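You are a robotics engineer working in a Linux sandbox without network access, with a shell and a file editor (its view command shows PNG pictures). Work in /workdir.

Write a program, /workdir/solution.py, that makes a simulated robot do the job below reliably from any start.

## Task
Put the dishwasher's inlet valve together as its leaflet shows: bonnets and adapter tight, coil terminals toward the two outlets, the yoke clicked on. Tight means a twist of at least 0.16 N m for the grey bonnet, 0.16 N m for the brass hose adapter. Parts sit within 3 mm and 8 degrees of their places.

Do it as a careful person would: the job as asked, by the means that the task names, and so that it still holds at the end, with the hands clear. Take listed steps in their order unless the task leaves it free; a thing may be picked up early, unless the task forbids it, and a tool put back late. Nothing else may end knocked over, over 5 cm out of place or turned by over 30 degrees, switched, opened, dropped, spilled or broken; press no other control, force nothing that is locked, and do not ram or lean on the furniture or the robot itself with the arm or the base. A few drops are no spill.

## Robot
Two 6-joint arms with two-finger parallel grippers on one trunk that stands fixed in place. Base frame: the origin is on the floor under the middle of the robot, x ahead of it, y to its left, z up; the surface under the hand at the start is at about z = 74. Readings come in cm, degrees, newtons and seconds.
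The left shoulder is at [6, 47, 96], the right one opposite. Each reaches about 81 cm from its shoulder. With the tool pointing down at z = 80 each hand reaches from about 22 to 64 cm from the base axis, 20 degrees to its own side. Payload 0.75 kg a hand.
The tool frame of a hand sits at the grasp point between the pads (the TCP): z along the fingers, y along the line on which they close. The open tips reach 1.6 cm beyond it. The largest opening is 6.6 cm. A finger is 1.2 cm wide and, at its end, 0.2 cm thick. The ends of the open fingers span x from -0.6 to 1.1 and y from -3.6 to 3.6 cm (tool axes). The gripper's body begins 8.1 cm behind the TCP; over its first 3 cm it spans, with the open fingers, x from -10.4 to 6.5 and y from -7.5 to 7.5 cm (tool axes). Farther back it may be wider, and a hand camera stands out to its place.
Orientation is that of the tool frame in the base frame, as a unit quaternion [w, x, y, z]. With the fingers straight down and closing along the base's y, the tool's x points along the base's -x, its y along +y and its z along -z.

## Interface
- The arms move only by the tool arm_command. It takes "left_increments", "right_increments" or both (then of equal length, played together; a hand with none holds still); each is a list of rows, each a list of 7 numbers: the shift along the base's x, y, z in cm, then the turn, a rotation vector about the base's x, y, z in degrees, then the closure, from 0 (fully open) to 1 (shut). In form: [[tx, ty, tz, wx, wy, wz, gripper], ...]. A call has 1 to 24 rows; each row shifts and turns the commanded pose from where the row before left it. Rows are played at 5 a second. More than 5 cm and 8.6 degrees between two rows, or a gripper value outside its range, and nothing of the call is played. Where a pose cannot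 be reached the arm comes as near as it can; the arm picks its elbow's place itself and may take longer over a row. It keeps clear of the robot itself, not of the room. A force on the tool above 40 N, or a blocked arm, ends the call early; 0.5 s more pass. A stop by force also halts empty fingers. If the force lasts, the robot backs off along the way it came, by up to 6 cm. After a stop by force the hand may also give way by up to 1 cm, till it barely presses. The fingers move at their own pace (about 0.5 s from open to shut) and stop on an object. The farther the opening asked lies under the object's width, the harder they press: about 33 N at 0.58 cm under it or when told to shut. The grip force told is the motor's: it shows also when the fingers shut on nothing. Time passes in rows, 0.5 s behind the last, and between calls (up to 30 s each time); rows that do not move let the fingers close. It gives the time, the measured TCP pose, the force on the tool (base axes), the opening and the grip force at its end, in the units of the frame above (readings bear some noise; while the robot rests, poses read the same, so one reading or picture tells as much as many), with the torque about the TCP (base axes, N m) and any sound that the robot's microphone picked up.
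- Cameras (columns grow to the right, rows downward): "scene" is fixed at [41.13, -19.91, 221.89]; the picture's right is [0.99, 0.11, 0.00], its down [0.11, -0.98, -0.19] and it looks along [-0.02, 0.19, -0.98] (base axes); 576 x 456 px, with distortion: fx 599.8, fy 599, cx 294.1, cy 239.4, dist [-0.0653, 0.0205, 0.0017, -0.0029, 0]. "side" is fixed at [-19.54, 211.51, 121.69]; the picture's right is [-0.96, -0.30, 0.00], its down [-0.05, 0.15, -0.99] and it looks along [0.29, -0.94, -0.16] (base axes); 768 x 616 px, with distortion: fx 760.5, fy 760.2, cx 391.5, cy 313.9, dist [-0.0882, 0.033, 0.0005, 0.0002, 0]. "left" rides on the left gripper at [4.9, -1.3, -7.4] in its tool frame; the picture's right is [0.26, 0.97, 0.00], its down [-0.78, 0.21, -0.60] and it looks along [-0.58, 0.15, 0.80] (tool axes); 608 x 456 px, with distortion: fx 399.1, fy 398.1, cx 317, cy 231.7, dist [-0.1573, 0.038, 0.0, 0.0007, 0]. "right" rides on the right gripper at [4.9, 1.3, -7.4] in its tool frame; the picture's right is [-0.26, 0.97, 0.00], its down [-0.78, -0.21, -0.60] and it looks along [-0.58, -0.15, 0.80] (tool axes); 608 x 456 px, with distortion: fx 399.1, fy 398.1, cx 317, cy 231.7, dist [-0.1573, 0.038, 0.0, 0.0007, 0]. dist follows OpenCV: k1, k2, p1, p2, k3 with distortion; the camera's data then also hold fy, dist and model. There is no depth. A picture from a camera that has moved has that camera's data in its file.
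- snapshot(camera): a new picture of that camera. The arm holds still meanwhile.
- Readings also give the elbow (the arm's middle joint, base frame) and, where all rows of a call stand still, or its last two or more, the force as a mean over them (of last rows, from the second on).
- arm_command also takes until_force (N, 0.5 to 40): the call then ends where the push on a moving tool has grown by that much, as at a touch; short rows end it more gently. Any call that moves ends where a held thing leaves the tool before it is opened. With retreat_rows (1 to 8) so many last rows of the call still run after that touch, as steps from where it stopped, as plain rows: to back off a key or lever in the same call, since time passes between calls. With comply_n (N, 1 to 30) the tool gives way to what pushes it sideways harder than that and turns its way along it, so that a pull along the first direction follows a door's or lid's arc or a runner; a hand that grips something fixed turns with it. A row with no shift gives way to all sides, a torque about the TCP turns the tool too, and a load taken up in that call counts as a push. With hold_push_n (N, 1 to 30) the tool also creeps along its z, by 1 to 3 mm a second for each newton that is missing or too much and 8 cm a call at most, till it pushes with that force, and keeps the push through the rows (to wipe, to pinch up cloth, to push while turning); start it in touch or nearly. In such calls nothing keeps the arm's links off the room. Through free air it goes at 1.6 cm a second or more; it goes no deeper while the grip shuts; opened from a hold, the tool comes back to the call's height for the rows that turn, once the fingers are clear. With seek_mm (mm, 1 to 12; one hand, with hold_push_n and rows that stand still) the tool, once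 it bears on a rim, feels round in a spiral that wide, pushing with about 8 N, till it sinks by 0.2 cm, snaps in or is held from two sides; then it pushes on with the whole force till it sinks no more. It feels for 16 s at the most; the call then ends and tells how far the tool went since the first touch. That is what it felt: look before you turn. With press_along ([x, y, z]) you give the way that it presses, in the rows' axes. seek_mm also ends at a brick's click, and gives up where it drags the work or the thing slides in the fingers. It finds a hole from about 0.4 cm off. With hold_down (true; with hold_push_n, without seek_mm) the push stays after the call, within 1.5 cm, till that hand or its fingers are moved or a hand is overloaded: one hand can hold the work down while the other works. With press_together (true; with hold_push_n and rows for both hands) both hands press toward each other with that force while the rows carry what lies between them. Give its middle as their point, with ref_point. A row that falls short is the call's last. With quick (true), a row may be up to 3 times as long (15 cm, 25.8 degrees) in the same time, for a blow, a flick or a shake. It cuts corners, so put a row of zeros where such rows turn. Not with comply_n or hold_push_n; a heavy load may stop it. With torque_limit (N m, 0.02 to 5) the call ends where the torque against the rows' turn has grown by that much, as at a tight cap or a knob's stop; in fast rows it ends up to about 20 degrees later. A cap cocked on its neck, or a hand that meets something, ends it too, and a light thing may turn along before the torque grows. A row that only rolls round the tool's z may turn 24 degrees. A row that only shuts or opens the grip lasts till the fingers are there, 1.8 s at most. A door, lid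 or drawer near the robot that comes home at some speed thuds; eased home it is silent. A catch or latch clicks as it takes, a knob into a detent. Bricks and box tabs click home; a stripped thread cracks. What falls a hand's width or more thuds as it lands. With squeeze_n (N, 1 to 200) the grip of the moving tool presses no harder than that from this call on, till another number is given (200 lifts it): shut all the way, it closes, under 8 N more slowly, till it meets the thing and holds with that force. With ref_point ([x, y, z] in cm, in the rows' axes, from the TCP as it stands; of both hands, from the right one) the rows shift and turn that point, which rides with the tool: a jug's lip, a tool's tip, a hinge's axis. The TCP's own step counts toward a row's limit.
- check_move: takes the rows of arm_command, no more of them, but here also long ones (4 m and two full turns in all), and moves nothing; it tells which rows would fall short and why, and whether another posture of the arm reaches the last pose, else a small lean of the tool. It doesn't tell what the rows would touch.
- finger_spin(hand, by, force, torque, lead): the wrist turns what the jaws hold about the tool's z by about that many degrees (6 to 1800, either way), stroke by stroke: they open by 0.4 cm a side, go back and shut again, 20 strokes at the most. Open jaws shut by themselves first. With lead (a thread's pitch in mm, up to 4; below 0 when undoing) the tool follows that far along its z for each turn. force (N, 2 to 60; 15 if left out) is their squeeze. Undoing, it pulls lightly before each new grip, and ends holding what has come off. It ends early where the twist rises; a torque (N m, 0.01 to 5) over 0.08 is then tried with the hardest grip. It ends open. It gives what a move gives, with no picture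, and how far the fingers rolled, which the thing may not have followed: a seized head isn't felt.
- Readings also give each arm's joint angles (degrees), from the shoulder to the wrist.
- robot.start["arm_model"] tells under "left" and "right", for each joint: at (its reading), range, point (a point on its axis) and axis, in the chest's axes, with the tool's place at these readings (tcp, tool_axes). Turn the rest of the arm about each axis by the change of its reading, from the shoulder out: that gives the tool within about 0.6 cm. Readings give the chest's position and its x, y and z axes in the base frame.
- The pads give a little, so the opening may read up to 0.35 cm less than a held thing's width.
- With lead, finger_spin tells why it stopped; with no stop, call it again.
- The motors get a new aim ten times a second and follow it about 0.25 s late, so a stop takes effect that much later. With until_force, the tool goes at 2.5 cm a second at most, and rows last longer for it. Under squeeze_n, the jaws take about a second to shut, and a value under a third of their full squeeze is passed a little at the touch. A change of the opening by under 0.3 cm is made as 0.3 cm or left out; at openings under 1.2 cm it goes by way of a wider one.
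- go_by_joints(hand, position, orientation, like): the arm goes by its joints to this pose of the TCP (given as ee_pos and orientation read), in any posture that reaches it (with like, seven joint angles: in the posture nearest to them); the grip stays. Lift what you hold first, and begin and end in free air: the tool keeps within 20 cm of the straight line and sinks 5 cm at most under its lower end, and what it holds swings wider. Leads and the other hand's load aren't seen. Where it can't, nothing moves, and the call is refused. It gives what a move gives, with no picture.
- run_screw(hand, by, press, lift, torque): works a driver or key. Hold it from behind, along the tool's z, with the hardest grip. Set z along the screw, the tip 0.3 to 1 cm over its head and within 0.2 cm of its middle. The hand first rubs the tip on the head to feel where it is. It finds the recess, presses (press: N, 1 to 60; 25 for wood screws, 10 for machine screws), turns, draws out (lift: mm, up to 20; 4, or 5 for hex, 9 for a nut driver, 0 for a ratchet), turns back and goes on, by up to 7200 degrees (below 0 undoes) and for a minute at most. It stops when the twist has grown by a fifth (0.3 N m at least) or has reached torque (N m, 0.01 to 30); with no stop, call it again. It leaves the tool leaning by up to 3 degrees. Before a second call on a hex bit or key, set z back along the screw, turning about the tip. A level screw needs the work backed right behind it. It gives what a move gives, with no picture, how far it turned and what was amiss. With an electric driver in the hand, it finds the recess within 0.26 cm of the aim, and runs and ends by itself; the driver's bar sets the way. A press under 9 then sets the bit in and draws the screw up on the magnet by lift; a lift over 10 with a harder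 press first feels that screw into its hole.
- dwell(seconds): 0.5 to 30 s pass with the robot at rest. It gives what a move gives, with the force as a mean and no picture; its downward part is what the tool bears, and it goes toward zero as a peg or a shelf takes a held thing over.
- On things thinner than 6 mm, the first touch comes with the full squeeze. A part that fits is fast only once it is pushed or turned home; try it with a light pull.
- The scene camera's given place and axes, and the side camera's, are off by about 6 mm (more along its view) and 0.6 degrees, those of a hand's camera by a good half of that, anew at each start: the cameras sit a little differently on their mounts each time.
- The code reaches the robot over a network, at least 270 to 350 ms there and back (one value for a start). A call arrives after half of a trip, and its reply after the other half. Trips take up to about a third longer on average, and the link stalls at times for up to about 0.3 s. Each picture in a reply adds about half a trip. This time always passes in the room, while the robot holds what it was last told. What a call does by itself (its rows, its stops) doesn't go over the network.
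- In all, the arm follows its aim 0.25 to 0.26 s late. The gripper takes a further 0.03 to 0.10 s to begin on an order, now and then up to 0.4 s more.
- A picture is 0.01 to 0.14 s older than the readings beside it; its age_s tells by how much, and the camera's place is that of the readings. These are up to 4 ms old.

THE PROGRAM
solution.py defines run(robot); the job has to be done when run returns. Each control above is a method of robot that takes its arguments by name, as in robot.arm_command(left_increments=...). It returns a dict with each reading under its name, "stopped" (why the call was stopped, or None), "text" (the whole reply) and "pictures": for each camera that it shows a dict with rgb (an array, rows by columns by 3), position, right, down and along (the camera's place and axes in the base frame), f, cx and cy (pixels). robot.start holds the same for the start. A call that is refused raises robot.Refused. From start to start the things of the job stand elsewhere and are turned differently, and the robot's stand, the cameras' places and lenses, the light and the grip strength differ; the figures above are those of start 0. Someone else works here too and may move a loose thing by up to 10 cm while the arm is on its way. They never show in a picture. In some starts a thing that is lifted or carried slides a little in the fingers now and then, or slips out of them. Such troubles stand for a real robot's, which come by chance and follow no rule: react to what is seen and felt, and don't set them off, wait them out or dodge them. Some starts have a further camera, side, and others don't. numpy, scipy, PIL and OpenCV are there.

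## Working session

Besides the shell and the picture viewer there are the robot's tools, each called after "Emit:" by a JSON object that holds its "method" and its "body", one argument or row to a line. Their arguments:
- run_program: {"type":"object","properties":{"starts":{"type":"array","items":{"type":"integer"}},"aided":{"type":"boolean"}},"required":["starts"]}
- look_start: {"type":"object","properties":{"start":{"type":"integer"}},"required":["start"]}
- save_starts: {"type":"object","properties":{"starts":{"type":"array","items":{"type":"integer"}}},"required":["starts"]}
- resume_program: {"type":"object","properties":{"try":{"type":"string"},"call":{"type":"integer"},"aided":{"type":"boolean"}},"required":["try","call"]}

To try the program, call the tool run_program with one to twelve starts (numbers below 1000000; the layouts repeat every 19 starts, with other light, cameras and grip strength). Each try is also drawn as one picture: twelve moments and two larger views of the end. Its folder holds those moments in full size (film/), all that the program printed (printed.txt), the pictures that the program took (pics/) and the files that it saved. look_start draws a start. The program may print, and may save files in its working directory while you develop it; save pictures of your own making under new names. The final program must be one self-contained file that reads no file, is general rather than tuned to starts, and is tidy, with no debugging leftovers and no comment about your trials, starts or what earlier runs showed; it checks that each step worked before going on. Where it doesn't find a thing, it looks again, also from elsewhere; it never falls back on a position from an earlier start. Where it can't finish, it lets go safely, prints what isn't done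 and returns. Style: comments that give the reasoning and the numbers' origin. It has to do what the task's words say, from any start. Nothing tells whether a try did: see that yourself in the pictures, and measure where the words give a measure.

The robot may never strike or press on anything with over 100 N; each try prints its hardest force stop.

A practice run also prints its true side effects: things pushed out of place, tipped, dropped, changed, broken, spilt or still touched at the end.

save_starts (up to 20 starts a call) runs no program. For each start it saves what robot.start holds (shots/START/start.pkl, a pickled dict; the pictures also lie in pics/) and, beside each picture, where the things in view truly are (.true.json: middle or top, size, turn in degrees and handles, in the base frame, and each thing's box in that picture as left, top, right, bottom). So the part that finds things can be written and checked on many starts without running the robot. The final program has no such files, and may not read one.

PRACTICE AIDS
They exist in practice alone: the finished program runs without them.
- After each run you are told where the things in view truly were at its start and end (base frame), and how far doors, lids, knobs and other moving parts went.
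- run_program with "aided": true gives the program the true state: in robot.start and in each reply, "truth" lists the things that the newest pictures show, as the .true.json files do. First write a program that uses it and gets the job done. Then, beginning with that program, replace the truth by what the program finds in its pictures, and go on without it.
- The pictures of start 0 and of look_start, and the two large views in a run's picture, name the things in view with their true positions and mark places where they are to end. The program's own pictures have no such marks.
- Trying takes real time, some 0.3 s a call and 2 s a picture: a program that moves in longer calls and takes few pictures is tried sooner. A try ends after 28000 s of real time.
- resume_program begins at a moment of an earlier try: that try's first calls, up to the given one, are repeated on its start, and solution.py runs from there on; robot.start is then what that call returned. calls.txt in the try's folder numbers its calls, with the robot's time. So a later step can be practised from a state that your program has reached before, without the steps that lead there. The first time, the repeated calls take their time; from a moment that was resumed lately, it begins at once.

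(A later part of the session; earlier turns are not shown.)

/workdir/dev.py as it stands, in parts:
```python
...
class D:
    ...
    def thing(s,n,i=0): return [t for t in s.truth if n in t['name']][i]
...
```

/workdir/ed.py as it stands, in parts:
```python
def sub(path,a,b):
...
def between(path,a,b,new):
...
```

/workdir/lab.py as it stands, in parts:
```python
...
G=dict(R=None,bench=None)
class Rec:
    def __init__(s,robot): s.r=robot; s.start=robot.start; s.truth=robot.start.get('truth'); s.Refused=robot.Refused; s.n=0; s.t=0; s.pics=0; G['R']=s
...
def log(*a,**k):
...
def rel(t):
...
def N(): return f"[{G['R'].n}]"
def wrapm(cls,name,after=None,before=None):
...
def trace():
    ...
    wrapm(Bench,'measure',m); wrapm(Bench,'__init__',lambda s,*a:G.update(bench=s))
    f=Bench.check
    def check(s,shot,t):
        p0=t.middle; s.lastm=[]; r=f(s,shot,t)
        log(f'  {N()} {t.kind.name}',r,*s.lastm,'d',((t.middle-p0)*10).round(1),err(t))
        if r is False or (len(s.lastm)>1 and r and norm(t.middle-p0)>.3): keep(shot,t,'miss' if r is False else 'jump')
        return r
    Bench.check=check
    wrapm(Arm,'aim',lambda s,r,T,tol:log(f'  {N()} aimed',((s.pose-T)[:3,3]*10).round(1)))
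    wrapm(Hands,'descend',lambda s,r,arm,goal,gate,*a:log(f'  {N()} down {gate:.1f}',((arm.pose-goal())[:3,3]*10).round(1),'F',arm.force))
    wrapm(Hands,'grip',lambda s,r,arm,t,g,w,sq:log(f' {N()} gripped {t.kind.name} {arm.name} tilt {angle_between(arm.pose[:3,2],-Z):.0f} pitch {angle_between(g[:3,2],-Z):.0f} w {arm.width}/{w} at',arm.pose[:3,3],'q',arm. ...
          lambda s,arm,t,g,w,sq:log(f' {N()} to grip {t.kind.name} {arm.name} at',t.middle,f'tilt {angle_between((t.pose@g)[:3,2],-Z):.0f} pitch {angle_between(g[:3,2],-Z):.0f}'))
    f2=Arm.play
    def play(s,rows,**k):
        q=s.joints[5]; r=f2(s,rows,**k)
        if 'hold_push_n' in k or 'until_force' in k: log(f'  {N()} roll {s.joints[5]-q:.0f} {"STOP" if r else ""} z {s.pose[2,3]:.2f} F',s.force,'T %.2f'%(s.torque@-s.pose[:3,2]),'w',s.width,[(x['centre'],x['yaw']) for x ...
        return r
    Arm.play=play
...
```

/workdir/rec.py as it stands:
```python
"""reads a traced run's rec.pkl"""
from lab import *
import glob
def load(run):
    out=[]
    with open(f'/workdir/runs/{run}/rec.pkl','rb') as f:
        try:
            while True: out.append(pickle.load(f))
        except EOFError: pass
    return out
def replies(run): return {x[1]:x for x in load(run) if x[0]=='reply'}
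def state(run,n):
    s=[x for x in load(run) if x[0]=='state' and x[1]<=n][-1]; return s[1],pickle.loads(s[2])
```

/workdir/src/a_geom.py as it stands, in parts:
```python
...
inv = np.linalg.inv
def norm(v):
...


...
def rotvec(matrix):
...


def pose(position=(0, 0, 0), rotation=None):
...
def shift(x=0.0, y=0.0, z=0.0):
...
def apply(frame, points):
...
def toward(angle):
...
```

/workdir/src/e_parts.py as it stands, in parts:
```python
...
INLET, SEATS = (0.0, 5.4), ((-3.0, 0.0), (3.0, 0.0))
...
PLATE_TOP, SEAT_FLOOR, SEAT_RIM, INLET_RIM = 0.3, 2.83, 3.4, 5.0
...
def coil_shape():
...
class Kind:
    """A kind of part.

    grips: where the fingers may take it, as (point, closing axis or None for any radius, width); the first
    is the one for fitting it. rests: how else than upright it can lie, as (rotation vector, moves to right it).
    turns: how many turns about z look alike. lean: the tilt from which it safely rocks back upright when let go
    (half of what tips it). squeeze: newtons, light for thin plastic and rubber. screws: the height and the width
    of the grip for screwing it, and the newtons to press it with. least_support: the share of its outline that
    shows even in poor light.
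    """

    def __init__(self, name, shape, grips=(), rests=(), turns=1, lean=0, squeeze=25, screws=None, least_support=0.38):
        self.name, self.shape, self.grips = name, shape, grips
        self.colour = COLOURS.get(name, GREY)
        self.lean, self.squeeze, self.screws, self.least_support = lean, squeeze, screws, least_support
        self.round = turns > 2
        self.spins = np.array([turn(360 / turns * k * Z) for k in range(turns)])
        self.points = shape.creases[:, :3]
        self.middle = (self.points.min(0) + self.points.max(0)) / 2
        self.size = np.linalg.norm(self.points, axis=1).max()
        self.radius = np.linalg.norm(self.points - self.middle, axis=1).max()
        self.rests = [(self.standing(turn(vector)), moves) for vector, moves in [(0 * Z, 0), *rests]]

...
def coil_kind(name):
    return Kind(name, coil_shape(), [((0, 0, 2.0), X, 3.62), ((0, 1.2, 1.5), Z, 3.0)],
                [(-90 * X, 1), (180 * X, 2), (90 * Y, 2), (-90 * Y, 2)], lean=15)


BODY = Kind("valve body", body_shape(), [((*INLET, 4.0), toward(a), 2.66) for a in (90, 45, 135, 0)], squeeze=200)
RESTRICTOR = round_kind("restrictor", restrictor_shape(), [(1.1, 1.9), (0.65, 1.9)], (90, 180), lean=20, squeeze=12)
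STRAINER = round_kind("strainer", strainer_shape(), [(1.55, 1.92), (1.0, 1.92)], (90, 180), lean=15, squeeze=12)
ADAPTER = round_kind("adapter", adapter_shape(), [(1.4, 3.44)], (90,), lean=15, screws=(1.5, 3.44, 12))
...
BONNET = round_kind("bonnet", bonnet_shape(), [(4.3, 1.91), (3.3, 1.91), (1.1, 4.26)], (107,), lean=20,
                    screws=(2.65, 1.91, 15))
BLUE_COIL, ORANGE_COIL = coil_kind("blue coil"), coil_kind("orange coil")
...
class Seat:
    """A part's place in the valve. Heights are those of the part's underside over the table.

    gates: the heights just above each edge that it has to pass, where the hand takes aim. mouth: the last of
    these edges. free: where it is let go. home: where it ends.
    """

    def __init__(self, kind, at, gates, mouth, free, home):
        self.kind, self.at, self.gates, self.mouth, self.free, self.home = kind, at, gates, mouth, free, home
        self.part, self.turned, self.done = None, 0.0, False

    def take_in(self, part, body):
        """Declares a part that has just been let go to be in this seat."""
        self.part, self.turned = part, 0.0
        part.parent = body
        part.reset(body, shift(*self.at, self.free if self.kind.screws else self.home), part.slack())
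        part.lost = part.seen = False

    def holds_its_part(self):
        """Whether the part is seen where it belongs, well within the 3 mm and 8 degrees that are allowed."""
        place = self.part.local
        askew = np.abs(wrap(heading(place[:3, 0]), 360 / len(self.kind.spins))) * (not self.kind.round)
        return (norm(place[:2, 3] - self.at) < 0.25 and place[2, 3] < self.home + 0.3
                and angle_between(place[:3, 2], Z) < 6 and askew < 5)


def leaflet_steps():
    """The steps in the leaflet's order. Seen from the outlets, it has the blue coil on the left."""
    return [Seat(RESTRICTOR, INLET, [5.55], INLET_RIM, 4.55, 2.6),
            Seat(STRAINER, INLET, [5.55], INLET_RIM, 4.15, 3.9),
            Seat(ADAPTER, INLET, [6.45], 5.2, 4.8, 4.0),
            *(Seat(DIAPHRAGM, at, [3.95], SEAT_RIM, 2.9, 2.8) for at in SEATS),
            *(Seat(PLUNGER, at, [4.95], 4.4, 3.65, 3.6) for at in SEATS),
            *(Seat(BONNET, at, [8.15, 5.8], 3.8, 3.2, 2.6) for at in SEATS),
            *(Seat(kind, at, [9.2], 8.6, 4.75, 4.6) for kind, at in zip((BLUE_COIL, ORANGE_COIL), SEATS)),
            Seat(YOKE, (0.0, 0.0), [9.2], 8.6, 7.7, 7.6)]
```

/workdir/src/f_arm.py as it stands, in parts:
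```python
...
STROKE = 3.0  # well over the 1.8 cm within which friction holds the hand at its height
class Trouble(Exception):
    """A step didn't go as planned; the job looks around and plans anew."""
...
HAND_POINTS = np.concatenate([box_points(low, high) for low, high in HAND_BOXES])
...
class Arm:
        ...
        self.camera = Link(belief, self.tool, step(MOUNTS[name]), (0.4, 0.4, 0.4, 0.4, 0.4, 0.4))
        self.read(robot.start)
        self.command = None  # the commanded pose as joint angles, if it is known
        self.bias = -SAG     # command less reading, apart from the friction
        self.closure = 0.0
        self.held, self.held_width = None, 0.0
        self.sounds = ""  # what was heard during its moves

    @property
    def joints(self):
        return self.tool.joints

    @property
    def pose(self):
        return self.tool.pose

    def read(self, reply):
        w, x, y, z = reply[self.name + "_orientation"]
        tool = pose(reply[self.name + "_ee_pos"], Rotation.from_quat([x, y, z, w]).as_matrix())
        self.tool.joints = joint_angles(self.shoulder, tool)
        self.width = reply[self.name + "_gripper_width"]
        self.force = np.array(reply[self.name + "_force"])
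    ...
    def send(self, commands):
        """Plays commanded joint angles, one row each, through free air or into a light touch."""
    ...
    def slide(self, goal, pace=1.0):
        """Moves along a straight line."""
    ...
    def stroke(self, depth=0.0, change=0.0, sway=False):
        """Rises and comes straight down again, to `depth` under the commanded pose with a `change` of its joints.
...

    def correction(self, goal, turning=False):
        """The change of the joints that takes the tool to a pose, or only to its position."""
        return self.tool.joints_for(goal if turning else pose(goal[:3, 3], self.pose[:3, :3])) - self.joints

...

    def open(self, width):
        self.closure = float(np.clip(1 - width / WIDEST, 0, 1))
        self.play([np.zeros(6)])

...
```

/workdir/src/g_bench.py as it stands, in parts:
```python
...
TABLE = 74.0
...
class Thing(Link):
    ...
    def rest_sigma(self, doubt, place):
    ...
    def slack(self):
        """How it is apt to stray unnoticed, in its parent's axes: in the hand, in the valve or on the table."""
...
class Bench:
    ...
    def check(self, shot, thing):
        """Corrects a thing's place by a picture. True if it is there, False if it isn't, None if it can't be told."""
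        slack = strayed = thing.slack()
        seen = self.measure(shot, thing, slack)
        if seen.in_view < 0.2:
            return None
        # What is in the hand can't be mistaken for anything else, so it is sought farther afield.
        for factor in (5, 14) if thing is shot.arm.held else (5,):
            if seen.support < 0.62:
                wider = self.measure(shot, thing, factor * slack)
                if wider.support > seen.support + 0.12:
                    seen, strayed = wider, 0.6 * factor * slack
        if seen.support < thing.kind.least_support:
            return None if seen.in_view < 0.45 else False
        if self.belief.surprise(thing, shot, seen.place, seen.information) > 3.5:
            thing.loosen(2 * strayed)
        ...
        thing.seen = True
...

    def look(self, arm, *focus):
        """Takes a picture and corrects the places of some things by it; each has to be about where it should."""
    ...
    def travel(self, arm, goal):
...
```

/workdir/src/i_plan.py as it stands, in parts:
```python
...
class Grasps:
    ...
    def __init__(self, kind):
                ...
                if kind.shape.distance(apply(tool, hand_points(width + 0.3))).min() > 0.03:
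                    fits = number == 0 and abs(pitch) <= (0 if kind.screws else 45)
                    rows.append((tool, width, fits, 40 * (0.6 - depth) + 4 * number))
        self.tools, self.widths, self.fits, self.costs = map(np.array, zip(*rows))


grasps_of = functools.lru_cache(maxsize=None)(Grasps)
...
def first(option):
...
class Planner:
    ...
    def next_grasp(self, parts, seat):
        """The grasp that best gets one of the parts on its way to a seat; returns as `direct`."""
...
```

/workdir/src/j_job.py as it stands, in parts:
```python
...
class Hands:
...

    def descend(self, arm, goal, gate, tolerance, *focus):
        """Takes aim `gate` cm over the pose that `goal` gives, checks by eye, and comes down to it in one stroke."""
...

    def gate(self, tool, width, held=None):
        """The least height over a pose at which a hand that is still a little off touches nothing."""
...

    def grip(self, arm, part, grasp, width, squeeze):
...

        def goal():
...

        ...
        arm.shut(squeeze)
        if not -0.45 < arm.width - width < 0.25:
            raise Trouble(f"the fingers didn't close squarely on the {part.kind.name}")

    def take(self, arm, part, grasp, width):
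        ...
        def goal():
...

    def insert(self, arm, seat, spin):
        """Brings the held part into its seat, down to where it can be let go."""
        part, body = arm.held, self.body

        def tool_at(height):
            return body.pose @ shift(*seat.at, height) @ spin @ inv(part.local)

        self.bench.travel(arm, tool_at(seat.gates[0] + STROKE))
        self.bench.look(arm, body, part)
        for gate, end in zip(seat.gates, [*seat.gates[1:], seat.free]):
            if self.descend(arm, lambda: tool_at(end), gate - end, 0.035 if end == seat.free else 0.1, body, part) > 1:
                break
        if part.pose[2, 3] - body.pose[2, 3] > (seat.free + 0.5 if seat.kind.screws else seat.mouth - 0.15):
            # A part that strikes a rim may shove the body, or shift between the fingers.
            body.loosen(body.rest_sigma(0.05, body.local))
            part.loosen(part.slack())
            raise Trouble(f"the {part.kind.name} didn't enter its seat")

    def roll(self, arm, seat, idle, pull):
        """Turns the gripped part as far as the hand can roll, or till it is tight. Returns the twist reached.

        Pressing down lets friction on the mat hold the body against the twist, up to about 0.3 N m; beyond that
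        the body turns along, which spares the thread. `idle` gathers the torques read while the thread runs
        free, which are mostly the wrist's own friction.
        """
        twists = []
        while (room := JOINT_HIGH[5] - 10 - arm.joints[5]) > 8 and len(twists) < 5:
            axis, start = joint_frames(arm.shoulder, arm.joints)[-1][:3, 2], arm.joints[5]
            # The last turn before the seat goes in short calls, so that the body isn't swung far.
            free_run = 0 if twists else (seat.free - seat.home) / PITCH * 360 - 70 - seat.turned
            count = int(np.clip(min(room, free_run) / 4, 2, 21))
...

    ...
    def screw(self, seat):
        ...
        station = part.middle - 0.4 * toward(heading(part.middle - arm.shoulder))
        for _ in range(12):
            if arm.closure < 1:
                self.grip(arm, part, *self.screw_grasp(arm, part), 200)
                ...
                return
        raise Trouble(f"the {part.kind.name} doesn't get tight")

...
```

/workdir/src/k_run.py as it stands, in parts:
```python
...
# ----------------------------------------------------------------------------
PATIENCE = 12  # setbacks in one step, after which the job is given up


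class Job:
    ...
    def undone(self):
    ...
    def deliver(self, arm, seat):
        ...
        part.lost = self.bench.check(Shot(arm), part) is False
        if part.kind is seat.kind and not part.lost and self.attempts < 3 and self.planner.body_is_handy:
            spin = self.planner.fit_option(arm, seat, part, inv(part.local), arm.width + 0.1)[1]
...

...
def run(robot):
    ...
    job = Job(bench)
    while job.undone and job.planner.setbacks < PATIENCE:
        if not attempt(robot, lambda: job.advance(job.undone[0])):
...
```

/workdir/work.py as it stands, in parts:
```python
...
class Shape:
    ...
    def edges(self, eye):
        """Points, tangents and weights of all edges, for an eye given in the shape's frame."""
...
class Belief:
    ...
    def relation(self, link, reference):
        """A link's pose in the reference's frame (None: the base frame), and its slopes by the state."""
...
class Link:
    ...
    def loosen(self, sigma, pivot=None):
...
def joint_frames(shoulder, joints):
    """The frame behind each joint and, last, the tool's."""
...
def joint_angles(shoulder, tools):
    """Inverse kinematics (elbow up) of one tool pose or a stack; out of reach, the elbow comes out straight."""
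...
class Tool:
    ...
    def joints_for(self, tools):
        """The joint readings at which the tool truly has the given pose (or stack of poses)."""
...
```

```bash
cd /workdir; python3 - <<'E'
from ed import *
# --- parts
f='src/e_parts.py'
sub(f,'''    def __init__(self, name, shape, grips=(), rests=(), turns=1, lean=0, squeeze=25, screws=None, least_support=0.38):
        self.name, self.shape, self.grips = name, shape, grips
''','''    def __init__(self, name, shape, grips=(), rests=(), turns=1, lean=0, squeeze=25, screws=None, slant=45,
                 least_support=0.38):
        self.name, self.shape, self.grips, self.slant = name, shape, grips, 0 if screws else slant
''')
sub(f,'''of the grip for screwing it, and the newtons to press it with. least_support: the share of its outline that
    shows even in poor light.''','''of the grip for screwing it, and the newtons to press it with. slant: how far from its axis the fingers may point
    as they fit it. least_support: the share of its outline that shows even in poor light.''')
sub(f,'''    return Kind(name, coil_shape(), [((0, 0, 2.0), X, 3.62), ((0, 1.2, 1.5), Z, 3.0)],
                [(-90 * X, 1), (180 * X, 2), (90 * Y, 2), (-90 * Y, 2)], lean=15)''','''    # At the edge of the reach the hand must point away from the shoulder; it may then have to take two corners.
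    corners = [((0, 0, 2.0), toward(angle), 5.0) for angle in (45, 135)]
    return Kind(name, coil_shape(), [((0, 0, 2.0), X, 3.62), ((0, 1.2, 1.5), Z, 3.0), *corners],
                [(-90 * X, 1), (180 * X, 2), (90 * Y, 2), (-90 * Y, 2)], lean=15)''')
sub(f,'''[(1.1, 1.9), (0.65, 1.9)], (90, 180), lean=20, squeeze=12)''','''[(1.1, 1.9), (0.65, 1.9)], (90, 180), lean=20, squeeze=12,
                        slant=30)''')
sub(f,"Seat(ADAPTER, INLET, [6.45], 5.2, 4.8, 4.0)","Seat(ADAPTER, INLET, [6.45], INLET_RIM, 4.8, 4.0)")
sub(f,"Seat(BONNET, at, [8.15, 5.8], 3.8, 3.2, 2.6)","Seat(BONNET, at, [8.15, 5.8], SEAT_RIM, 3.2, 2.6)")
sub(f,"these edges. free: where it is let go. home: where it ends.","these edges. free: where it is let go, or where its thread begins. home: where it ends.")
# --- planner
f='src/i_plan.py'
sub(f,"fits = number == 0 and abs(pitch) <= (0 if kind.screws else 45)","fits = number == 0 and abs(pitch) <= kind.slant")
sub(f,"rows.append((tool, width, fits, 40 * (0.6 - depth) + 4 * number))","rows.append((tool, width, fits, 40 * (0.6 - depth) + 4 * number + 100 * (width > 4.5)))")
# --- arm
f='src/f_arm.py'
between(f,"    def correction(self","    def open(self",'''    def bear_down(self, depth):
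        """Goes on down by so much, or pushes with 1.2 N a millimetre on what it meets; then takes the push off."""
        end = joint_frames(self.shoulder, self.command)[-1]
        heights = depth * np.array([-0.4, -0.8, -1, -1, -1, -0.5, 0])
        self.send(list(joint_angles(self.shoulder, np.array([shift(z=height) @ end for height in heights]))))

    def miss(self, goal):
        """How far the lower end of what the hand holds, or else the TCP, is from where a pose would have it."""
        point = self.held.local[:3, 3] if self.held else np.zeros(3)
        return apply(goal, point) - apply(self.pose, point)

    def aim(self, goal, tolerance):
        """Rehearses a stroke until it ends on a pose.

        Friction makes single nudges jump by millimetres, but the same stroke ends within 0.5 mm each time.
        """
        for attempt in range(5):
            miss, askew = self.miss(goal), norm(rotvec(goal @ inv(self.pose)))
            if attempt and norm(miss[:2]) < tolerance and abs(miss[2]) < 0.15 and askew < 1:
                return
            if norm(miss) > 2 * STROKE or askew > 15:
                raise Trouble(f"the {self.name} hand is too far off to take aim")
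            # From afar the stroke first stops short; close by, part of the miss is chance and is left alone.
            target = shift(z=0.3 * (norm(miss) > 1)) @ (goal if askew > 0.7 else pose(miss) @ self.pose)
            change = (self.tool.joints_for(target) - self.joints) * (1.0 if norm(miss) > 0.25 else 0.6)
            aside = abs(np.radians(change[0])) * norm((goal[:3, 3] - self.shoulder)[:2])
            self.stroke(change=change, sway=aside > 0.7 * tolerance)
            if self.force[2] > 14:  # in free air, friction reads as 9 N at the most
                raise Trouble(f"the {self.name} hand met something as it took aim")

''')
# --- bench
f='src/g_bench.py'
sub(f,'''                if wider.support > seen.support + 0.12:
                    seen, strayed = wider, 0.6 * factor * slack
        if seen.support < thing.kind.least_support:
''','''                # Among many places one may fit by chance, so a long jump takes stronger evidence.
                if wider.support > seen.support + (0.12 if norm((wider.place - expected)[:3, 3]) < 0.85 else 0.25):
                    seen, strayed = wider, 0.6 * factor * slack
        # In the valve, the rims around a seat lend support even to a part that isn't there.
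        if seen.support < (0.42 if thing.parent is self.body else thing.kind.least_support):
''')
sub(f,'''        slack = strayed = thing.slack()
        seen =''','''        slack = strayed = thing.slack()
        expected = self.belief.relation(thing, shot)[0]
        seen =''')
sub(f,'''    @property
    def carrier(self):''','''    @property
    def clock(self):
        return max(arm.reply["t"] for arm in self.arms.values())

    @property
    def carrier(self):''')
# --- hands
f='src/j_job.py'
between(f,"    def descend(self","    def gate(self",'''    def descend(self, arm, goal, gate, tolerance, *focus, spare=0.0):
        """Takes aim `gate` cm over the pose that `goal` gives, checks by eye, and comes down to it in one stroke.

        If it feels nothing there, it goes on by `spare` cm. Returns how far over the pose it ends.
        """
        for attempt in range(6):
            if apply(goal(), HAND_POINTS)[:, 2].min() < TABLE:
                raise Trouble(f"the {arm.name} hand would come down on the table")
            arm.aim(shift(z=gate) @ goal(), tolerance * (1 + attempt / 5))
            self.bench.look(arm, *focus)
            miss = arm.miss(shift(z=gate) @ goal())
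            if norm(miss[:2]) < tolerance * (1.5 + attempt / 4) and abs(miss[2]) < 0.3:
                break
        arm.stroke(gate - miss[2])
        # The elbow's friction may hold the hand some millimetres short; a touch reads 5 N or more.
        if (short := spare - arm.miss(goal())[2]) > 0.2 and arm.force[2] < 4.5:
            arm.bear_down(min(short, 1.0))
        return -arm.miss(goal())[2]

''')
between(f,"    def insert(self","    def roll(self",'''    def insert(self, arm, seat, spin):
        """Brings the held part into its seat, down to where it can be let go or screwed."""
        part, body, screws = arm.held, self.body, seat.kind.screws

        def tool_at(height):
            return body.pose @ shift(*seat.at, height) @ spin @ inv(part.local)

        self.bench.travel(arm, tool_at(seat.gates[0] + STROKE))
        self.bench.look(arm, body, part)
        for gate, end in zip(seat.gates, seat.gates[1:]):
            if self.descend(arm, lambda: tool_at(end), gate - end, 0.1, body, part) > 1:
                part.loosen(part.slack())
                raise Trouble(f"the {part.kind.name} didn't pass over what is in its seat")
        # The seats leave half a millimetre of room, which is also the arm's scatter, so a stroke may end on the rim.
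        # Pressed and turned there, a part would get cocked: it has to be down on its thread first.
        end = seat.free - 0.2 if screws else seat.free
        for _ in range(3):
            self.descend(arm, lambda: tool_at(end), seat.gates[-1] - end, 0.04, body, part, spare=0 if screws else 0.4)
            if screws:
                self.bench.look(arm, part)  # once the thread has caught it, lifting it would lift the body too
            if part.pose[2, 3] - body.pose[2, 3] < seat.mouth - 0.13:
                return
            # A part that strikes a rim may shove the body, or shift between the fingers.
            body.loosen(body.rest_sigma(0.05, body.local))
            part.loosen(part.slack())
            arm.slide(shift(z=STROKE) @ tool_at(seat.gates[-1]))
            self.bench.look(arm, body, part)
        raise Trouble(f"the {part.kind.name} didn't enter its seat")

''')
sub(f,'''        if not -0.45 < arm.width - width < 0.25:
''','''        if not -0.45 < arm.width - width < 0.25:
            part.lost = True
''')
sub(f,'''        for _ in range(12):
            if arm.closure < 1:''','''        for _ in range(9):  # five or six strokes should do
            if arm.closure < 1:''')
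sub(f,'''        raise Trouble(f"the {part.kind.name} doesn't get tight")''','''        seat.part = None  # it runs beside its thread, so it is taken off and fitted anew
        raise Trouble(f"the {part.kind.name} doesn't get tight")''')
f='src/k_run.py'
sub(f,'''PATIENCE = 12  # setbacks in one step, after which the job is given up
''','''# The job is given up after so many setbacks in one step, or after so many seconds (it takes about 3000).
PATIENCE, TIME_LIMIT = 12, 7500
''')
sub(f,"self.attempts < 3 and","self.attempts < 2 and")
sub(f,"while job.undone and job.planner.setbacks < PATIENCE:","while job.undone and job.planner.setbacks < PATIENCE and bench.clock < TIME_LIMIT:")
f='lab.py'
sub(f,"lambda s,r,T,tol:log(f'  {N()} aimed',((s.pose-T)[:3,3]*10).round(1))","lambda s,r,T,tol:log(f'  {N()} aimed',(-s.miss(T)*10).round(1))")
sub(f,"lambda s,r,arm,goal,gate,*a:log(f'  {N()} down {gate:.1f}',((arm.pose-goal())[:3,3]*10).round(1),'F',arm.force))","lambda s,r,arm,goal,gate,*a,**k:log(f'  {N()} down {gate:.1f}',(-arm.miss(goal())*10).round(1),'F',arm.force,rel(arm.held) if arm.held else ''))\n    wrapm(Arm,'bear_down',None,lambda s,d:log(f'  {N()} bear {d:.2f} F',s.force))")
E
sh build.sh; cat > t.py <<'E'
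from rec import *
n,job=state('039_start14',1084); b=job.bench; G['bench']=b
c=job.planner.next_grasp([b.things[2]],job.undone[0]); print(c[0],c[1].name,c[2].kind.name,c[4],(c[2].pose@c[3])[:3,1:])
print(len(grasps_of(BLUE_COIL).tools))
E
python3 t.py; grep -n "def swing" -A8 src/a_geom.py
```

```text
271.3775503798764 left blue coil 5.0 [[ 0.58  0.41 56.44]
 [ 0.81 -0.29  1.88]
 [ 0.   -0.87 77.33]]
576
72:def swing(a, b):
73-    """The shortest rotation that takes direction a to direction b."""
74-    return rot(unit(np.cross(a, b)) * angle_between(a, b))
75-
76-
77-def heading(v):
78-    return float(np.degrees(np.arctan2(v[1], v[0])))
79-
80-
```

```bash
cd /workdir; ls; wc -l src/*.py work.py; cat build.sh; cat dev_solution.py; cat lab.py
```

```text
__pycache__
bm.py
body.par
build.sh
cal0.py
calib.pkl
collect.py
dev.py
dev_solution.py
ed.py
exp.py
exp2.py
exp3.py
exp4.py
fb.py
ff.py
fitbody.py
fitfing.py
fitparts.py
fl.py
fp.py
fq.py
fv.py
jest.py
kin.py
lab.py
lagan.py
layouts.py
mont.py
offcal.py
pics
pl.py
plungers.pkl
plungers2.pkl
ps.py
rb.py
rec.py
rp.py
rr.py
runs
shapes_dev.py
shots
solution.py
src
start0
stats.py
surveys
sv.py
t.py
t2.py
tools.py
v
work.py
    95 src/a_geom.py
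   374 src/b_vision.py
    98 src/c_belief.py
    75 src/d_kin.py
   239 src/e_parts.py
   234 src/f_arm.py
   244 src/g_bench.py
   258 src/h_find.py
   293 src/i_plan.py
   232 src/j_job.py
   172 src/k_run.py
  2314 work.py
  4628 total
cd /workdir; cat src/*.py > work.py
import os; os.environ['OPENBLAS_NUM_THREADS']='1'
import sys; sys.path.insert(0,'/workdir')
from lab import main as run
"""dev harness: recording robot wrapper and tracing (truth is only logged)"""
import pickle,sys,time,traceback,builtins
from work import *
import work
np.set_printoptions(precision=2,suppress=True,linewidth=190)
from shapes_dev import place_of
G=dict(R=None,bench=None)
class Rec:
    def __init__(s,robot): s.r=robot; s.start=robot.start; s.truth=robot.start.get('truth'); s.Refused=robot.Refused; s.n=0; s.t=0; s.pics=0; G['R']=s
    def __getattr__(s,name):
        if name.startswith('_'): raise AttributeError(name)
        def f(**k):
            try: r=getattr(s.r,name)(**k)
            except s.Refused as e:
                log('   refused',name,str(e)[:200]); record(('refused',s.n,name,k,str(e))); raise
            s.n+=1; s.t=r.get('t',s.t)
            record(('reply',s.n,name,k,{**r,'pictures':{c:{a:b for a,b in p.items() if a!='rgb'} for c,p in r.get('pictures',{}).items()}}))
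            if r.get('truth'): s.truth=r['truth']
            extra=[l for l in r['text'].split('\n') if l and not l.startswith(('left_','right_','chest','t:','stop')) and 'joints allow' not in l]
            if name=='snapshot': s.pics+=1
            elif r.get('stopped') or extra: log(f'   <{s.n}>',(r.get('stopped') or '')[:110],*extra)
            return r
        return f
    def __getstate__(s): return dict(n=s.n,truth=s.truth,t=s.t,pics=s.pics)
    def __setstate__(s,d): s.__dict__.update(d)
def record(x):
    with open('rec.pkl','ab') as f: pickle.dump(x,f)
def log(*a,**k):
    with open('log.txt','a') as f: builtins.print(*a,file=f,**k)
KINDS={'inlet valve body':BODY,'green flow restrictor':RESTRICTOR,'yellow strainer':STRAINER,'brass hose adapter':ADAPTER,'red diaphragm':DIAPHRAGM,'steel plunger':PLUNGER,'grey bonnet':BONNET,'blue coil':BLUE_COIL,'orange coil':ORANGE_COIL,'black yoke':YOKE,'plunger block':BLOCK}
def kind_named(n): return next(k for k in vars(work).values() if isinstance(k,Kind) and k.name==n)
Kind.__reduce__=lambda k:(kind_named,(k.name,))
def truth(t):
    L=[x for x in G['R'].truth or [] if KINDS.get(x['name']) is t.kind]
    return min(L,key=lambda x:norm(x['centre']-t.middle)) if L else None
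def err(t):
    x=truth(t)
    if not x: return ''
    e=(apply(t.pose,inv(place_of(x))[:3,:3]@(x['centre']-place_of(x)[:3,3]))-x['centre'])*10
    return f"err{e.round(1)} tilt {angle_between(t.pose[:3,2],Z):.0f}/{x['tilt']}"
def rel(t):
    x=truth(t); y=truth(G['bench'].body)
    return x and y and f"true {apply(inv(place_of(y)),x['centre'])} t{x['tilt']} y{wrap(x['yaw']-y['yaw']):.0f} body{y['centre'][:2]} {y['yaw']}"
def N(): return f"[{G['R'].n}]"
def wrapm(cls,name,after=None,before=None):
    f=getattr(cls,name)
    def g(s,*a,**k):
        if before: before(s,*a,**k)
        r=f(s,*a,**k)
        if after: after(s,r,*a,**k)
        return r
    setattr(cls,name,g)
def trace():
    def m(s,r,shot,t,slack): s.lastm=getattr(s,'lastm',[])+[f's{r.support:.2f}v{r.in_view:.2f}']
    wrapm(Bench,'measure',m); wrapm(Bench,'__init__',lambda s,*a:G.update(bench=s))
    f=Bench.check
    def check(s,shot,t):
        p0=t.middle; s.lastm=[]; r=f(s,shot,t)
        log(f'  {N()} {t.kind.name}',r,*s.lastm,'d',((t.middle-p0)*10).round(1),err(t))
        if r is False or (len(s.lastm)>1 and r and norm(t.middle-p0)>.3): keep(shot,t,'miss' if r is False else 'jump')
        return r
    Bench.check=check
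    wrapm(Arm,'aim',lambda s,r,T,tol:log(f'  {N()} aimed',(-s.miss(T)*10).round(1)))
    wrapm(Hands,'descend',lambda s,r,arm,goal,gate,*a,**k:log(f'  {N()} down {gate:.1f}',(-arm.miss(goal())*10).round(1),'F',arm.force,rel(arm.held) if arm.held else ''))
    wrapm(Arm,'bear_down',None,lambda s,d:log(f'  {N()} bear {d:.2f} F',s.force))
    wrapm(Hands,'grip',lambda s,r,arm,t,g,w,sq:log(f' {N()} gripped {t.kind.name} {arm.name} tilt {angle_between(arm.pose[:3,2],-Z):.0f} pitch {angle_between(g[:3,2],-Z):.0f} w {arm.width}/{w} at',arm.pose[:3,3],'q',arm.joints.round()),
          lambda s,arm,t,g,w,sq:log(f' {N()} to grip {t.kind.name} {arm.name} at',t.middle,f'tilt {angle_between((t.pose@g)[:3,2],-Z):.0f} pitch {angle_between(g[:3,2],-Z):.0f}'))
    f2=Arm.play
    def play(s,rows,**k):
        q=s.joints[5]; r=f2(s,rows,**k)
        if 'hold_push_n' in k or 'until_force' in k: log(f'  {N()} roll {s.joints[5]-q:.0f} {"STOP" if r else ""} z {s.pose[2,3]:.2f} F',s.force,'T %.2f'%(s.torque@-s.pose[:3,2]),'w',s.width,[(x['centre'],x['yaw']) for x in s.robot.truth or [] if 'body' in x['name'] or norm(x['centre']-s.pose[:3,3])<2.8 and ('bonnet' in x['name'] or 'adapter' in x['name'] or 'yoke' in x['name'])])
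        return r
    Arm.play=play
    wrapm(Hands,'set_down',lambda s,r,arm:log(f' {N()} set down',arm.pose[:3,3]),lambda s,arm:log(f' {N()} to set down'))
    wrapm(Hands,'insert',lambda s,r,arm,seat,spin:log(f' {N()} inserted',(inv(s.body.pose)@arm.held.pose)[:3,3],rel(arm.held)),lambda s,arm,seat,spin:log(f' {N()} to insert'))
    wrapm(Hands,'slide_body',lambda s,r,arm,h,g,w,pl:log(f' {N()} slid body',s.body.pose[:3,3],'wanted',pl[:3,3],'yaw off %.0f'%rotvec(s.body.pose@inv(pl))[2]))
    wrapm(Job,'finish',lambda s,r,seat:log(f'== {N()} t={G["R"].t:.0f} done {seat.kind.name}',seat.part.local[:3,3],rel(seat.part)))
    wrapm(Job,'relocate',lambda s,r,t,seat:log(f' {N()} relocated {t.kind.name} lost={t.lost}',t.middle,err(t)),lambda s,t,seat:log(f' {N()} to relocate {t.kind.name}',t.middle))
    wrapm(Finder,'find',lambda s,r,t,shots,*a:(r or len(shots)>1) and log(f' {N()} find {t.kind.name}',r,t.middle,err(t)))
    wrapm(Finder,'calibrate',lambda s,r,b:log(f' {N()} calibrated',b.middle,err(b),*(a.tool.offsets.round(1) for a in s.bench.arms.values())))
    wrapm(Job,'advance',None,lambda s,seat:record(('state',G['R'].n,pickle.dumps(s))))
    wrapm(Arm,'shut',lambda s,r,sq:log(f'  {N()} shut',s.width))
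    def pr(*a):
        log('!!',N(),*a); builtins.print(N(),*a)
    work.print=pr
def keep(shot,t,tag):
    """saves a picture with the believed outline"""
    im=shot.picture.rgb[:,:,::-1].copy(); b=G['bench']
    _,_,uv,_,_=shot.picture.outline(t.shape,inv(shot.camera)@t.pose,shot.in_front(b.solids(t)))
    for u in uv: cv2.circle(im,tuple(np.round(u).astype(int).tolist()),1,(255,0,255),-1)
    cv2.imwrite(f'{tag}_{G["R"].n}_{t.kind.name.replace(" ","_")}.png',im)
def main(robot):
    cv2.setNumThreads(1); trace(); R=Rec(robot); record(('start',0,{k:v for k,v in robot.start.items() if k!='pictures'})); t0=time.process_time()
    try: work.run(R)
    except Exception: log(traceback.format_exc()); builtins.print(traceback.format_exc()[-900:])
    builtins.print('calls',R.n,'pics',R.pics,'t',R.t,'cpu %.0f'%(time.process_time()-t0),'MB',__import__('resource').getrusage(0).ru_maxrss//1024)
```

```bash
cd /workdir; cat src/j_job.py
```

```text
# ----------------------------------------------------------------------------
# Handling parts
# ----------------------------------------------------------------------------
PITCH = 0.2   # of both threads
TWIST = 0.22  # N m: the 0.16 that is asked for, and twice the scatter of the torque reading


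class Hands:
    """The single motions of the job."""

    def __init__(self, bench, planner):
        self.bench, self.body, self.planner = bench, bench.body, planner

    def descend(self, arm, goal, gate, tolerance, *focus, spare=0.0):
        """Takes aim `gate` cm over the pose that `goal` gives, checks by eye, and comes down to it in one stroke.

        If it feels nothing there, it goes on by `spare` cm. Returns how far over the pose it ends.
        """
        for attempt in range(6):
            if apply(goal(), HAND_POINTS)[:, 2].min() < TABLE:
                raise Trouble(f"the {arm.name} hand would come down on the table")
            arm.aim(shift(z=gate) @ goal(), tolerance * (1 + attempt / 5))
            self.bench.look(arm, *focus)
            miss = arm.miss(shift(z=gate) @ goal())
            if norm(miss[:2]) < tolerance * (1.5 + attempt / 4) and abs(miss[2]) < 0.3:
                break
        arm.stroke(gate - miss[2])
        # The elbow's friction may hold the hand some millimetres short; a touch reads 5 N or more.
        if (short := spare - arm.miss(goal())[2]) > 0.2 and arm.force[2] < 4.5:
            arm.bear_down(min(short, 1.0))
        return -arm.miss(goal())[2]

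    def gate(self, tool, width, held=None):
        """The least height over a pose at which a hand that is still a little off touches nothing."""
        points = hand_points(round(float(width), 1))
        if held is not None:
            points = np.r_[points, apply(held.local, held.kind.points[::3])]
        points = apply(tool, points)
        return next((height for height in np.arange(0.8, 5, 0.4) if self.bench.gap(points + height * Z, [held]) > 0.7), 5)

    def grip(self, arm, part, grasp, width, squeeze):
        """Closes the fingers on a part, with the tool at `grasp` in the part's frame."""
        focus = [self.body, part] if part.parent is self.body else [part]

        def goal():
            return shift(z=0.1) @ part.pose @ grasp  # the arm settles by 1 mm as the fingers shut

        self.bench.park(busy=arm)
        gate = self.gate(goal(), width)
        self.bench.travel(arm, shift(z=gate + STROKE) @ goal())
        arm.open(width + GAP)
        self.bench.look(arm, *focus)
        if self.descend(arm, goal, gate, 0.1, *focus) > 0.4:
            raise Trouble(f"the fingers didn't get down to the {part.kind.name}")
        if norm((arm.pose - goal())[:3, 3]) > 0.2:
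            arm.aim(goal(), 0.1)
        arm.shut(squeeze)
        if not -0.45 < arm.width - width < 0.25:
            part.lost = True
            raise Trouble(f"the fingers didn't close squarely on the {part.kind.name}")

    def take(self, arm, part, grasp, width):
        self.grip(arm, part, grasp, width, part.kind.squeeze)
        if part.kind.round:
            # A round part's own turn is arbitrary: from here on its y is the closing axis, as in the grasps.
            part.local = part.local @ turn((heading(grasp[:3, 1]) - 90) * Z)
        arm.sounds = ""
        part.attach(arm.tool)
        part.loosen((0.06, 0.3, 0.05, 2, 1, 2))
        arm.held = part
        self.centre_in_hand(arm, part, apply(grasp, PAD) * (0, 0, 1))

    def centre_in_hand(self, arm, part, point):
        """The pads have centred the part between them and squared it up."""
        closing = part.local[1, :3]
        axis = np.round(closing) if abs(closing).max() > 0.9 else closing
        squared = pose(rotation=swing(part.local[:3, :3] @ axis, Y))
        pivot = apply(part.local, point)
        centred = pose(pivot * (1, 0, 1)) @ squared @ pose(-pivot) @ part.local
        information = np.zeros((6, 6))
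        information[:3, :3] = np.outer(axis, axis) / 0.02 ** 2
        information[3:, 3:] = (np.eye(3) - np.outer(axis, axis)) / 0.7 ** 2
        self.bench.belief.update(part, arm.tool, centred, information)

    def let_go(self, arm):
        """Opens the fingers a little and draws them up. What they held stays where it is."""
        if arm.held:
            arm.held.attach(None)
        arm.held = None
        arm.open(arm.width + GAP)
        arm.lift(4.0)

    def set_down(self, arm):
        """Puts the held part on the table, in the handiest place and stance that its grasp allows."""
        part, width = arm.held, arm.width + 0.1
        _, stance, rest = self.planner.place_option(arm, part, inv(part.local), width, *self.planner.spots(part))
        if stance is None:
            raise NoWay(f"there is no room for the {part.kind.name}")

        def goal():
            return shift(z=-0.05) @ stance @ inv(part.local)

        gate = self.gate(goal(), width, part)
        self.bench.travel(arm, shift(z=gate + STROKE) @ goal())
        self.bench.look(arm, part)
        self.descend(arm, goal, gate, 0.2, part)
        moved = (part.pose - stance)[:2, 3]
        self.let_go(arm)
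        self.planner.reserved = self.planner.reserved[:0]
        if not part.lost:
            part.put(shift(*moved) @ rest, 0.4 + 0.04 * angle_between(stance[:3, 2], rest[:3, 2]))
            self.bench.face(arm, part.middle)
            self.bench.look(arm, part)

    def slide_body(self, arm, handle, grasp, width, place):
        self.grip(arm, handle, grasp, width, 200)
        hold = inv(self.body.pose) @ arm.pose
        # A hair's lift keeps the arm's sag from pressing the body onto the table.
        arm.slide(shift(z=0.2) @ place @ hold, 0.5)
        place = arm.pose @ inv(hold)
        self.body.put(shift(*place[:2, 3], TABLE) @ turn(heading(place[:3, 0]) * Z), 1.0)
        self.let_go(arm)
        self.bench.face(arm, self.body.middle, 22)
        self.bench.look(arm, self.body)

    def insert(self, arm, seat, spin):
        """Brings the held part into its seat, down to where it can be let go or screwed."""
        part, body, screws = arm.held, self.body, seat.kind.screws

        def tool_at(height):
            return body.pose @ shift(*seat.at, height) @ spin @ inv(part.local)

        self.bench.travel(arm, tool_at(seat.gates[0] + STROKE))
        self.bench.look(arm, body, part)
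        for gate, end in zip(seat.gates, seat.gates[1:]):
            if self.descend(arm, lambda: tool_at(end), gate - end, 0.1, body, part) > 1:
                part.loosen(part.slack())
                raise Trouble(f"the {part.kind.name} didn't pass over what is in its seat")
        # The seats leave half a millimetre of room, which is also the arm's scatter, so a stroke may end on the rim.
        # Pressed and turned there, a part would get cocked: it has to be down on its thread first.
        end = seat.free - 0.2 if screws else seat.free
        for _ in range(3):
            self.descend(arm, lambda: tool_at(end), seat.gates[-1] - end, 0.04, body, part, spare=0 if screws else 0.4)
            if screws:
                self.bench.look(arm, part)  # once the thread has caught it, lifting it would lift the body too
            if part.pose[2, 3] - body.pose[2, 3] < seat.mouth - 0.13:
                return
            # A part that strikes a rim may shove the body, or shift between the fingers.
            body.loosen(body.rest_sigma(0.05, body.local))
            part.loosen(part.slack())
            arm.slide(shift(z=STROKE) @ tool_at(seat.gates[-1]))
            self.bench.look(arm, body, part)
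        raise Trouble(f"the {part.kind.name} didn't enter its seat")

    def roll(self, arm, seat, idle, pull):
        """Turns the gripped part as far as the hand can roll, or till it is tight. Returns the twist reached.

        Pressing down lets friction on the mat hold the body against the twist, up to about 0.3 N m; beyond that
        the body turns along, which spares the thread. `idle` gathers the torques read while the thread runs
        free, which are mostly the wrist's own friction.
        """
        twists = []
        while (room := JOINT_HIGH[5] - 10 - arm.joints[5]) > 8 and len(twists) < 5:
            axis, start = joint_frames(arm.shoulder, arm.joints)[-1][:3, 2], arm.joints[5]
            # The last turn before the seat goes in short calls, so that the body isn't swung far.
            free_run = 0 if twists else (seat.free - seat.home) / PITCH * 360 - 70 - seat.turned
            count = int(np.clip(min(room, free_run) / 4, 2, 21))
            rows = [np.r_[pull / 3, 0, 0, 0]] * 3 + [np.r_[0, 0, 0, 4 * axis]] * count
            stopped = arm.play(rows, hold_push_n=seat.kind.screws[2], torque_limit=0.12 if count > 2 else 0.5)
            reading, pull = float(arm.torque @ -axis), 0 * pull
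            twist = reading - np.median(idle or [0.12])
            seat.turned += arm.joints[5] - start
            if twist > TWIST and twists:
                return twist
            if stopped or twist > 0.08:
                twists.append(twist)
            else:
                twists.clear()
                idle.append(reading)
        return np.mean(twists[-3:]) if len(twists) > 3 else 0.0

    def screw_grasp(self, arm, part):
        """The grasp on the roll axis, with the hand rolled as far back as it goes."""
        height, width, _ = part.kind.screws
        upright = pose(apply(part.pose, (0, 0, height))) @ DOWN @ shift(0, 0, 0.6 - TIP)
        back = JOINT_LOW[5] + 10 - arm.tool.joints_for(upright)[5]
        return inv(part.pose) @ upright @ turn(back * Z), width

    def screw(self, seat):
        arm, part, idle = self.planner.worker, seat.part, []
        # The press bends the arm outward by about 4 mm at each stroke, and the body would creep away with it.
        station = part.middle - 0.4 * toward(heading(part.middle - arm.shoulder))
        for _ in range(9):  # five or six strokes should do
            if arm.closure < 1:
                self.grip(arm, part, *self.screw_grasp(arm, part), 200)
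            else:
                arm.shut(200)
            turned, pull = seat.turned, (station - part.middle) * (1, 1, 0)
            twist = self.roll(arm, seat, idle, unit(pull) * min(norm(pull), 1.0))
            sunk = min(PITCH * (seat.turned - turned) / 360, part.local[2, 3] - seat.home)
            part.local = shift(z=-sunk) @ part.local
            part.loosen((0, 0, 0.05, 0, 0, 0))
            self.body.loosen(np.multiply((0.25, 0.25, 0, 0, 0, 1.5), 3 if twist else 1), part.middle)
            self.let_go(arm)
            self.bench.look(arm, self.body, part)
            if twist > 0.2 and part.local[2, 3] < seat.home + 0.25:
                return
        seat.part = None  # it runs beside its thread, so it is taken off and fitted anew
        raise Trouble(f"the {part.kind.name} doesn't get tight")

    def click(self, seat):
        """Presses the yoke down, harder and harder, till its catches click."""
        arm = self.planner.worker
        if arm.closure < 1:
            _, arm, *hold = self.planner.direct([seat.part], seat)
            self.grip(arm, *hold, 200)

        def clicked():
            return "snap" in arm.sounds or "click" in arm.sounds

        for press in (12, 21, 30):
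            if not clicked():
                arm.play([np.zeros(6)] * 12, hold_push_n=press, press_along=[0, 0, -1])
        if not clicked():
            arm.play([np.r_[0, 0, -0.15, 0, 0, 0]] * 20, until_force=38)
        self.let_go(arm)
        self.body.loosen((0.25, 0.25, 0, 0, 0, 1.5))
        self.bench.look(arm, self.body, seat.part)
        if not clicked():
            raise Trouble("the yoke didn't click")
```

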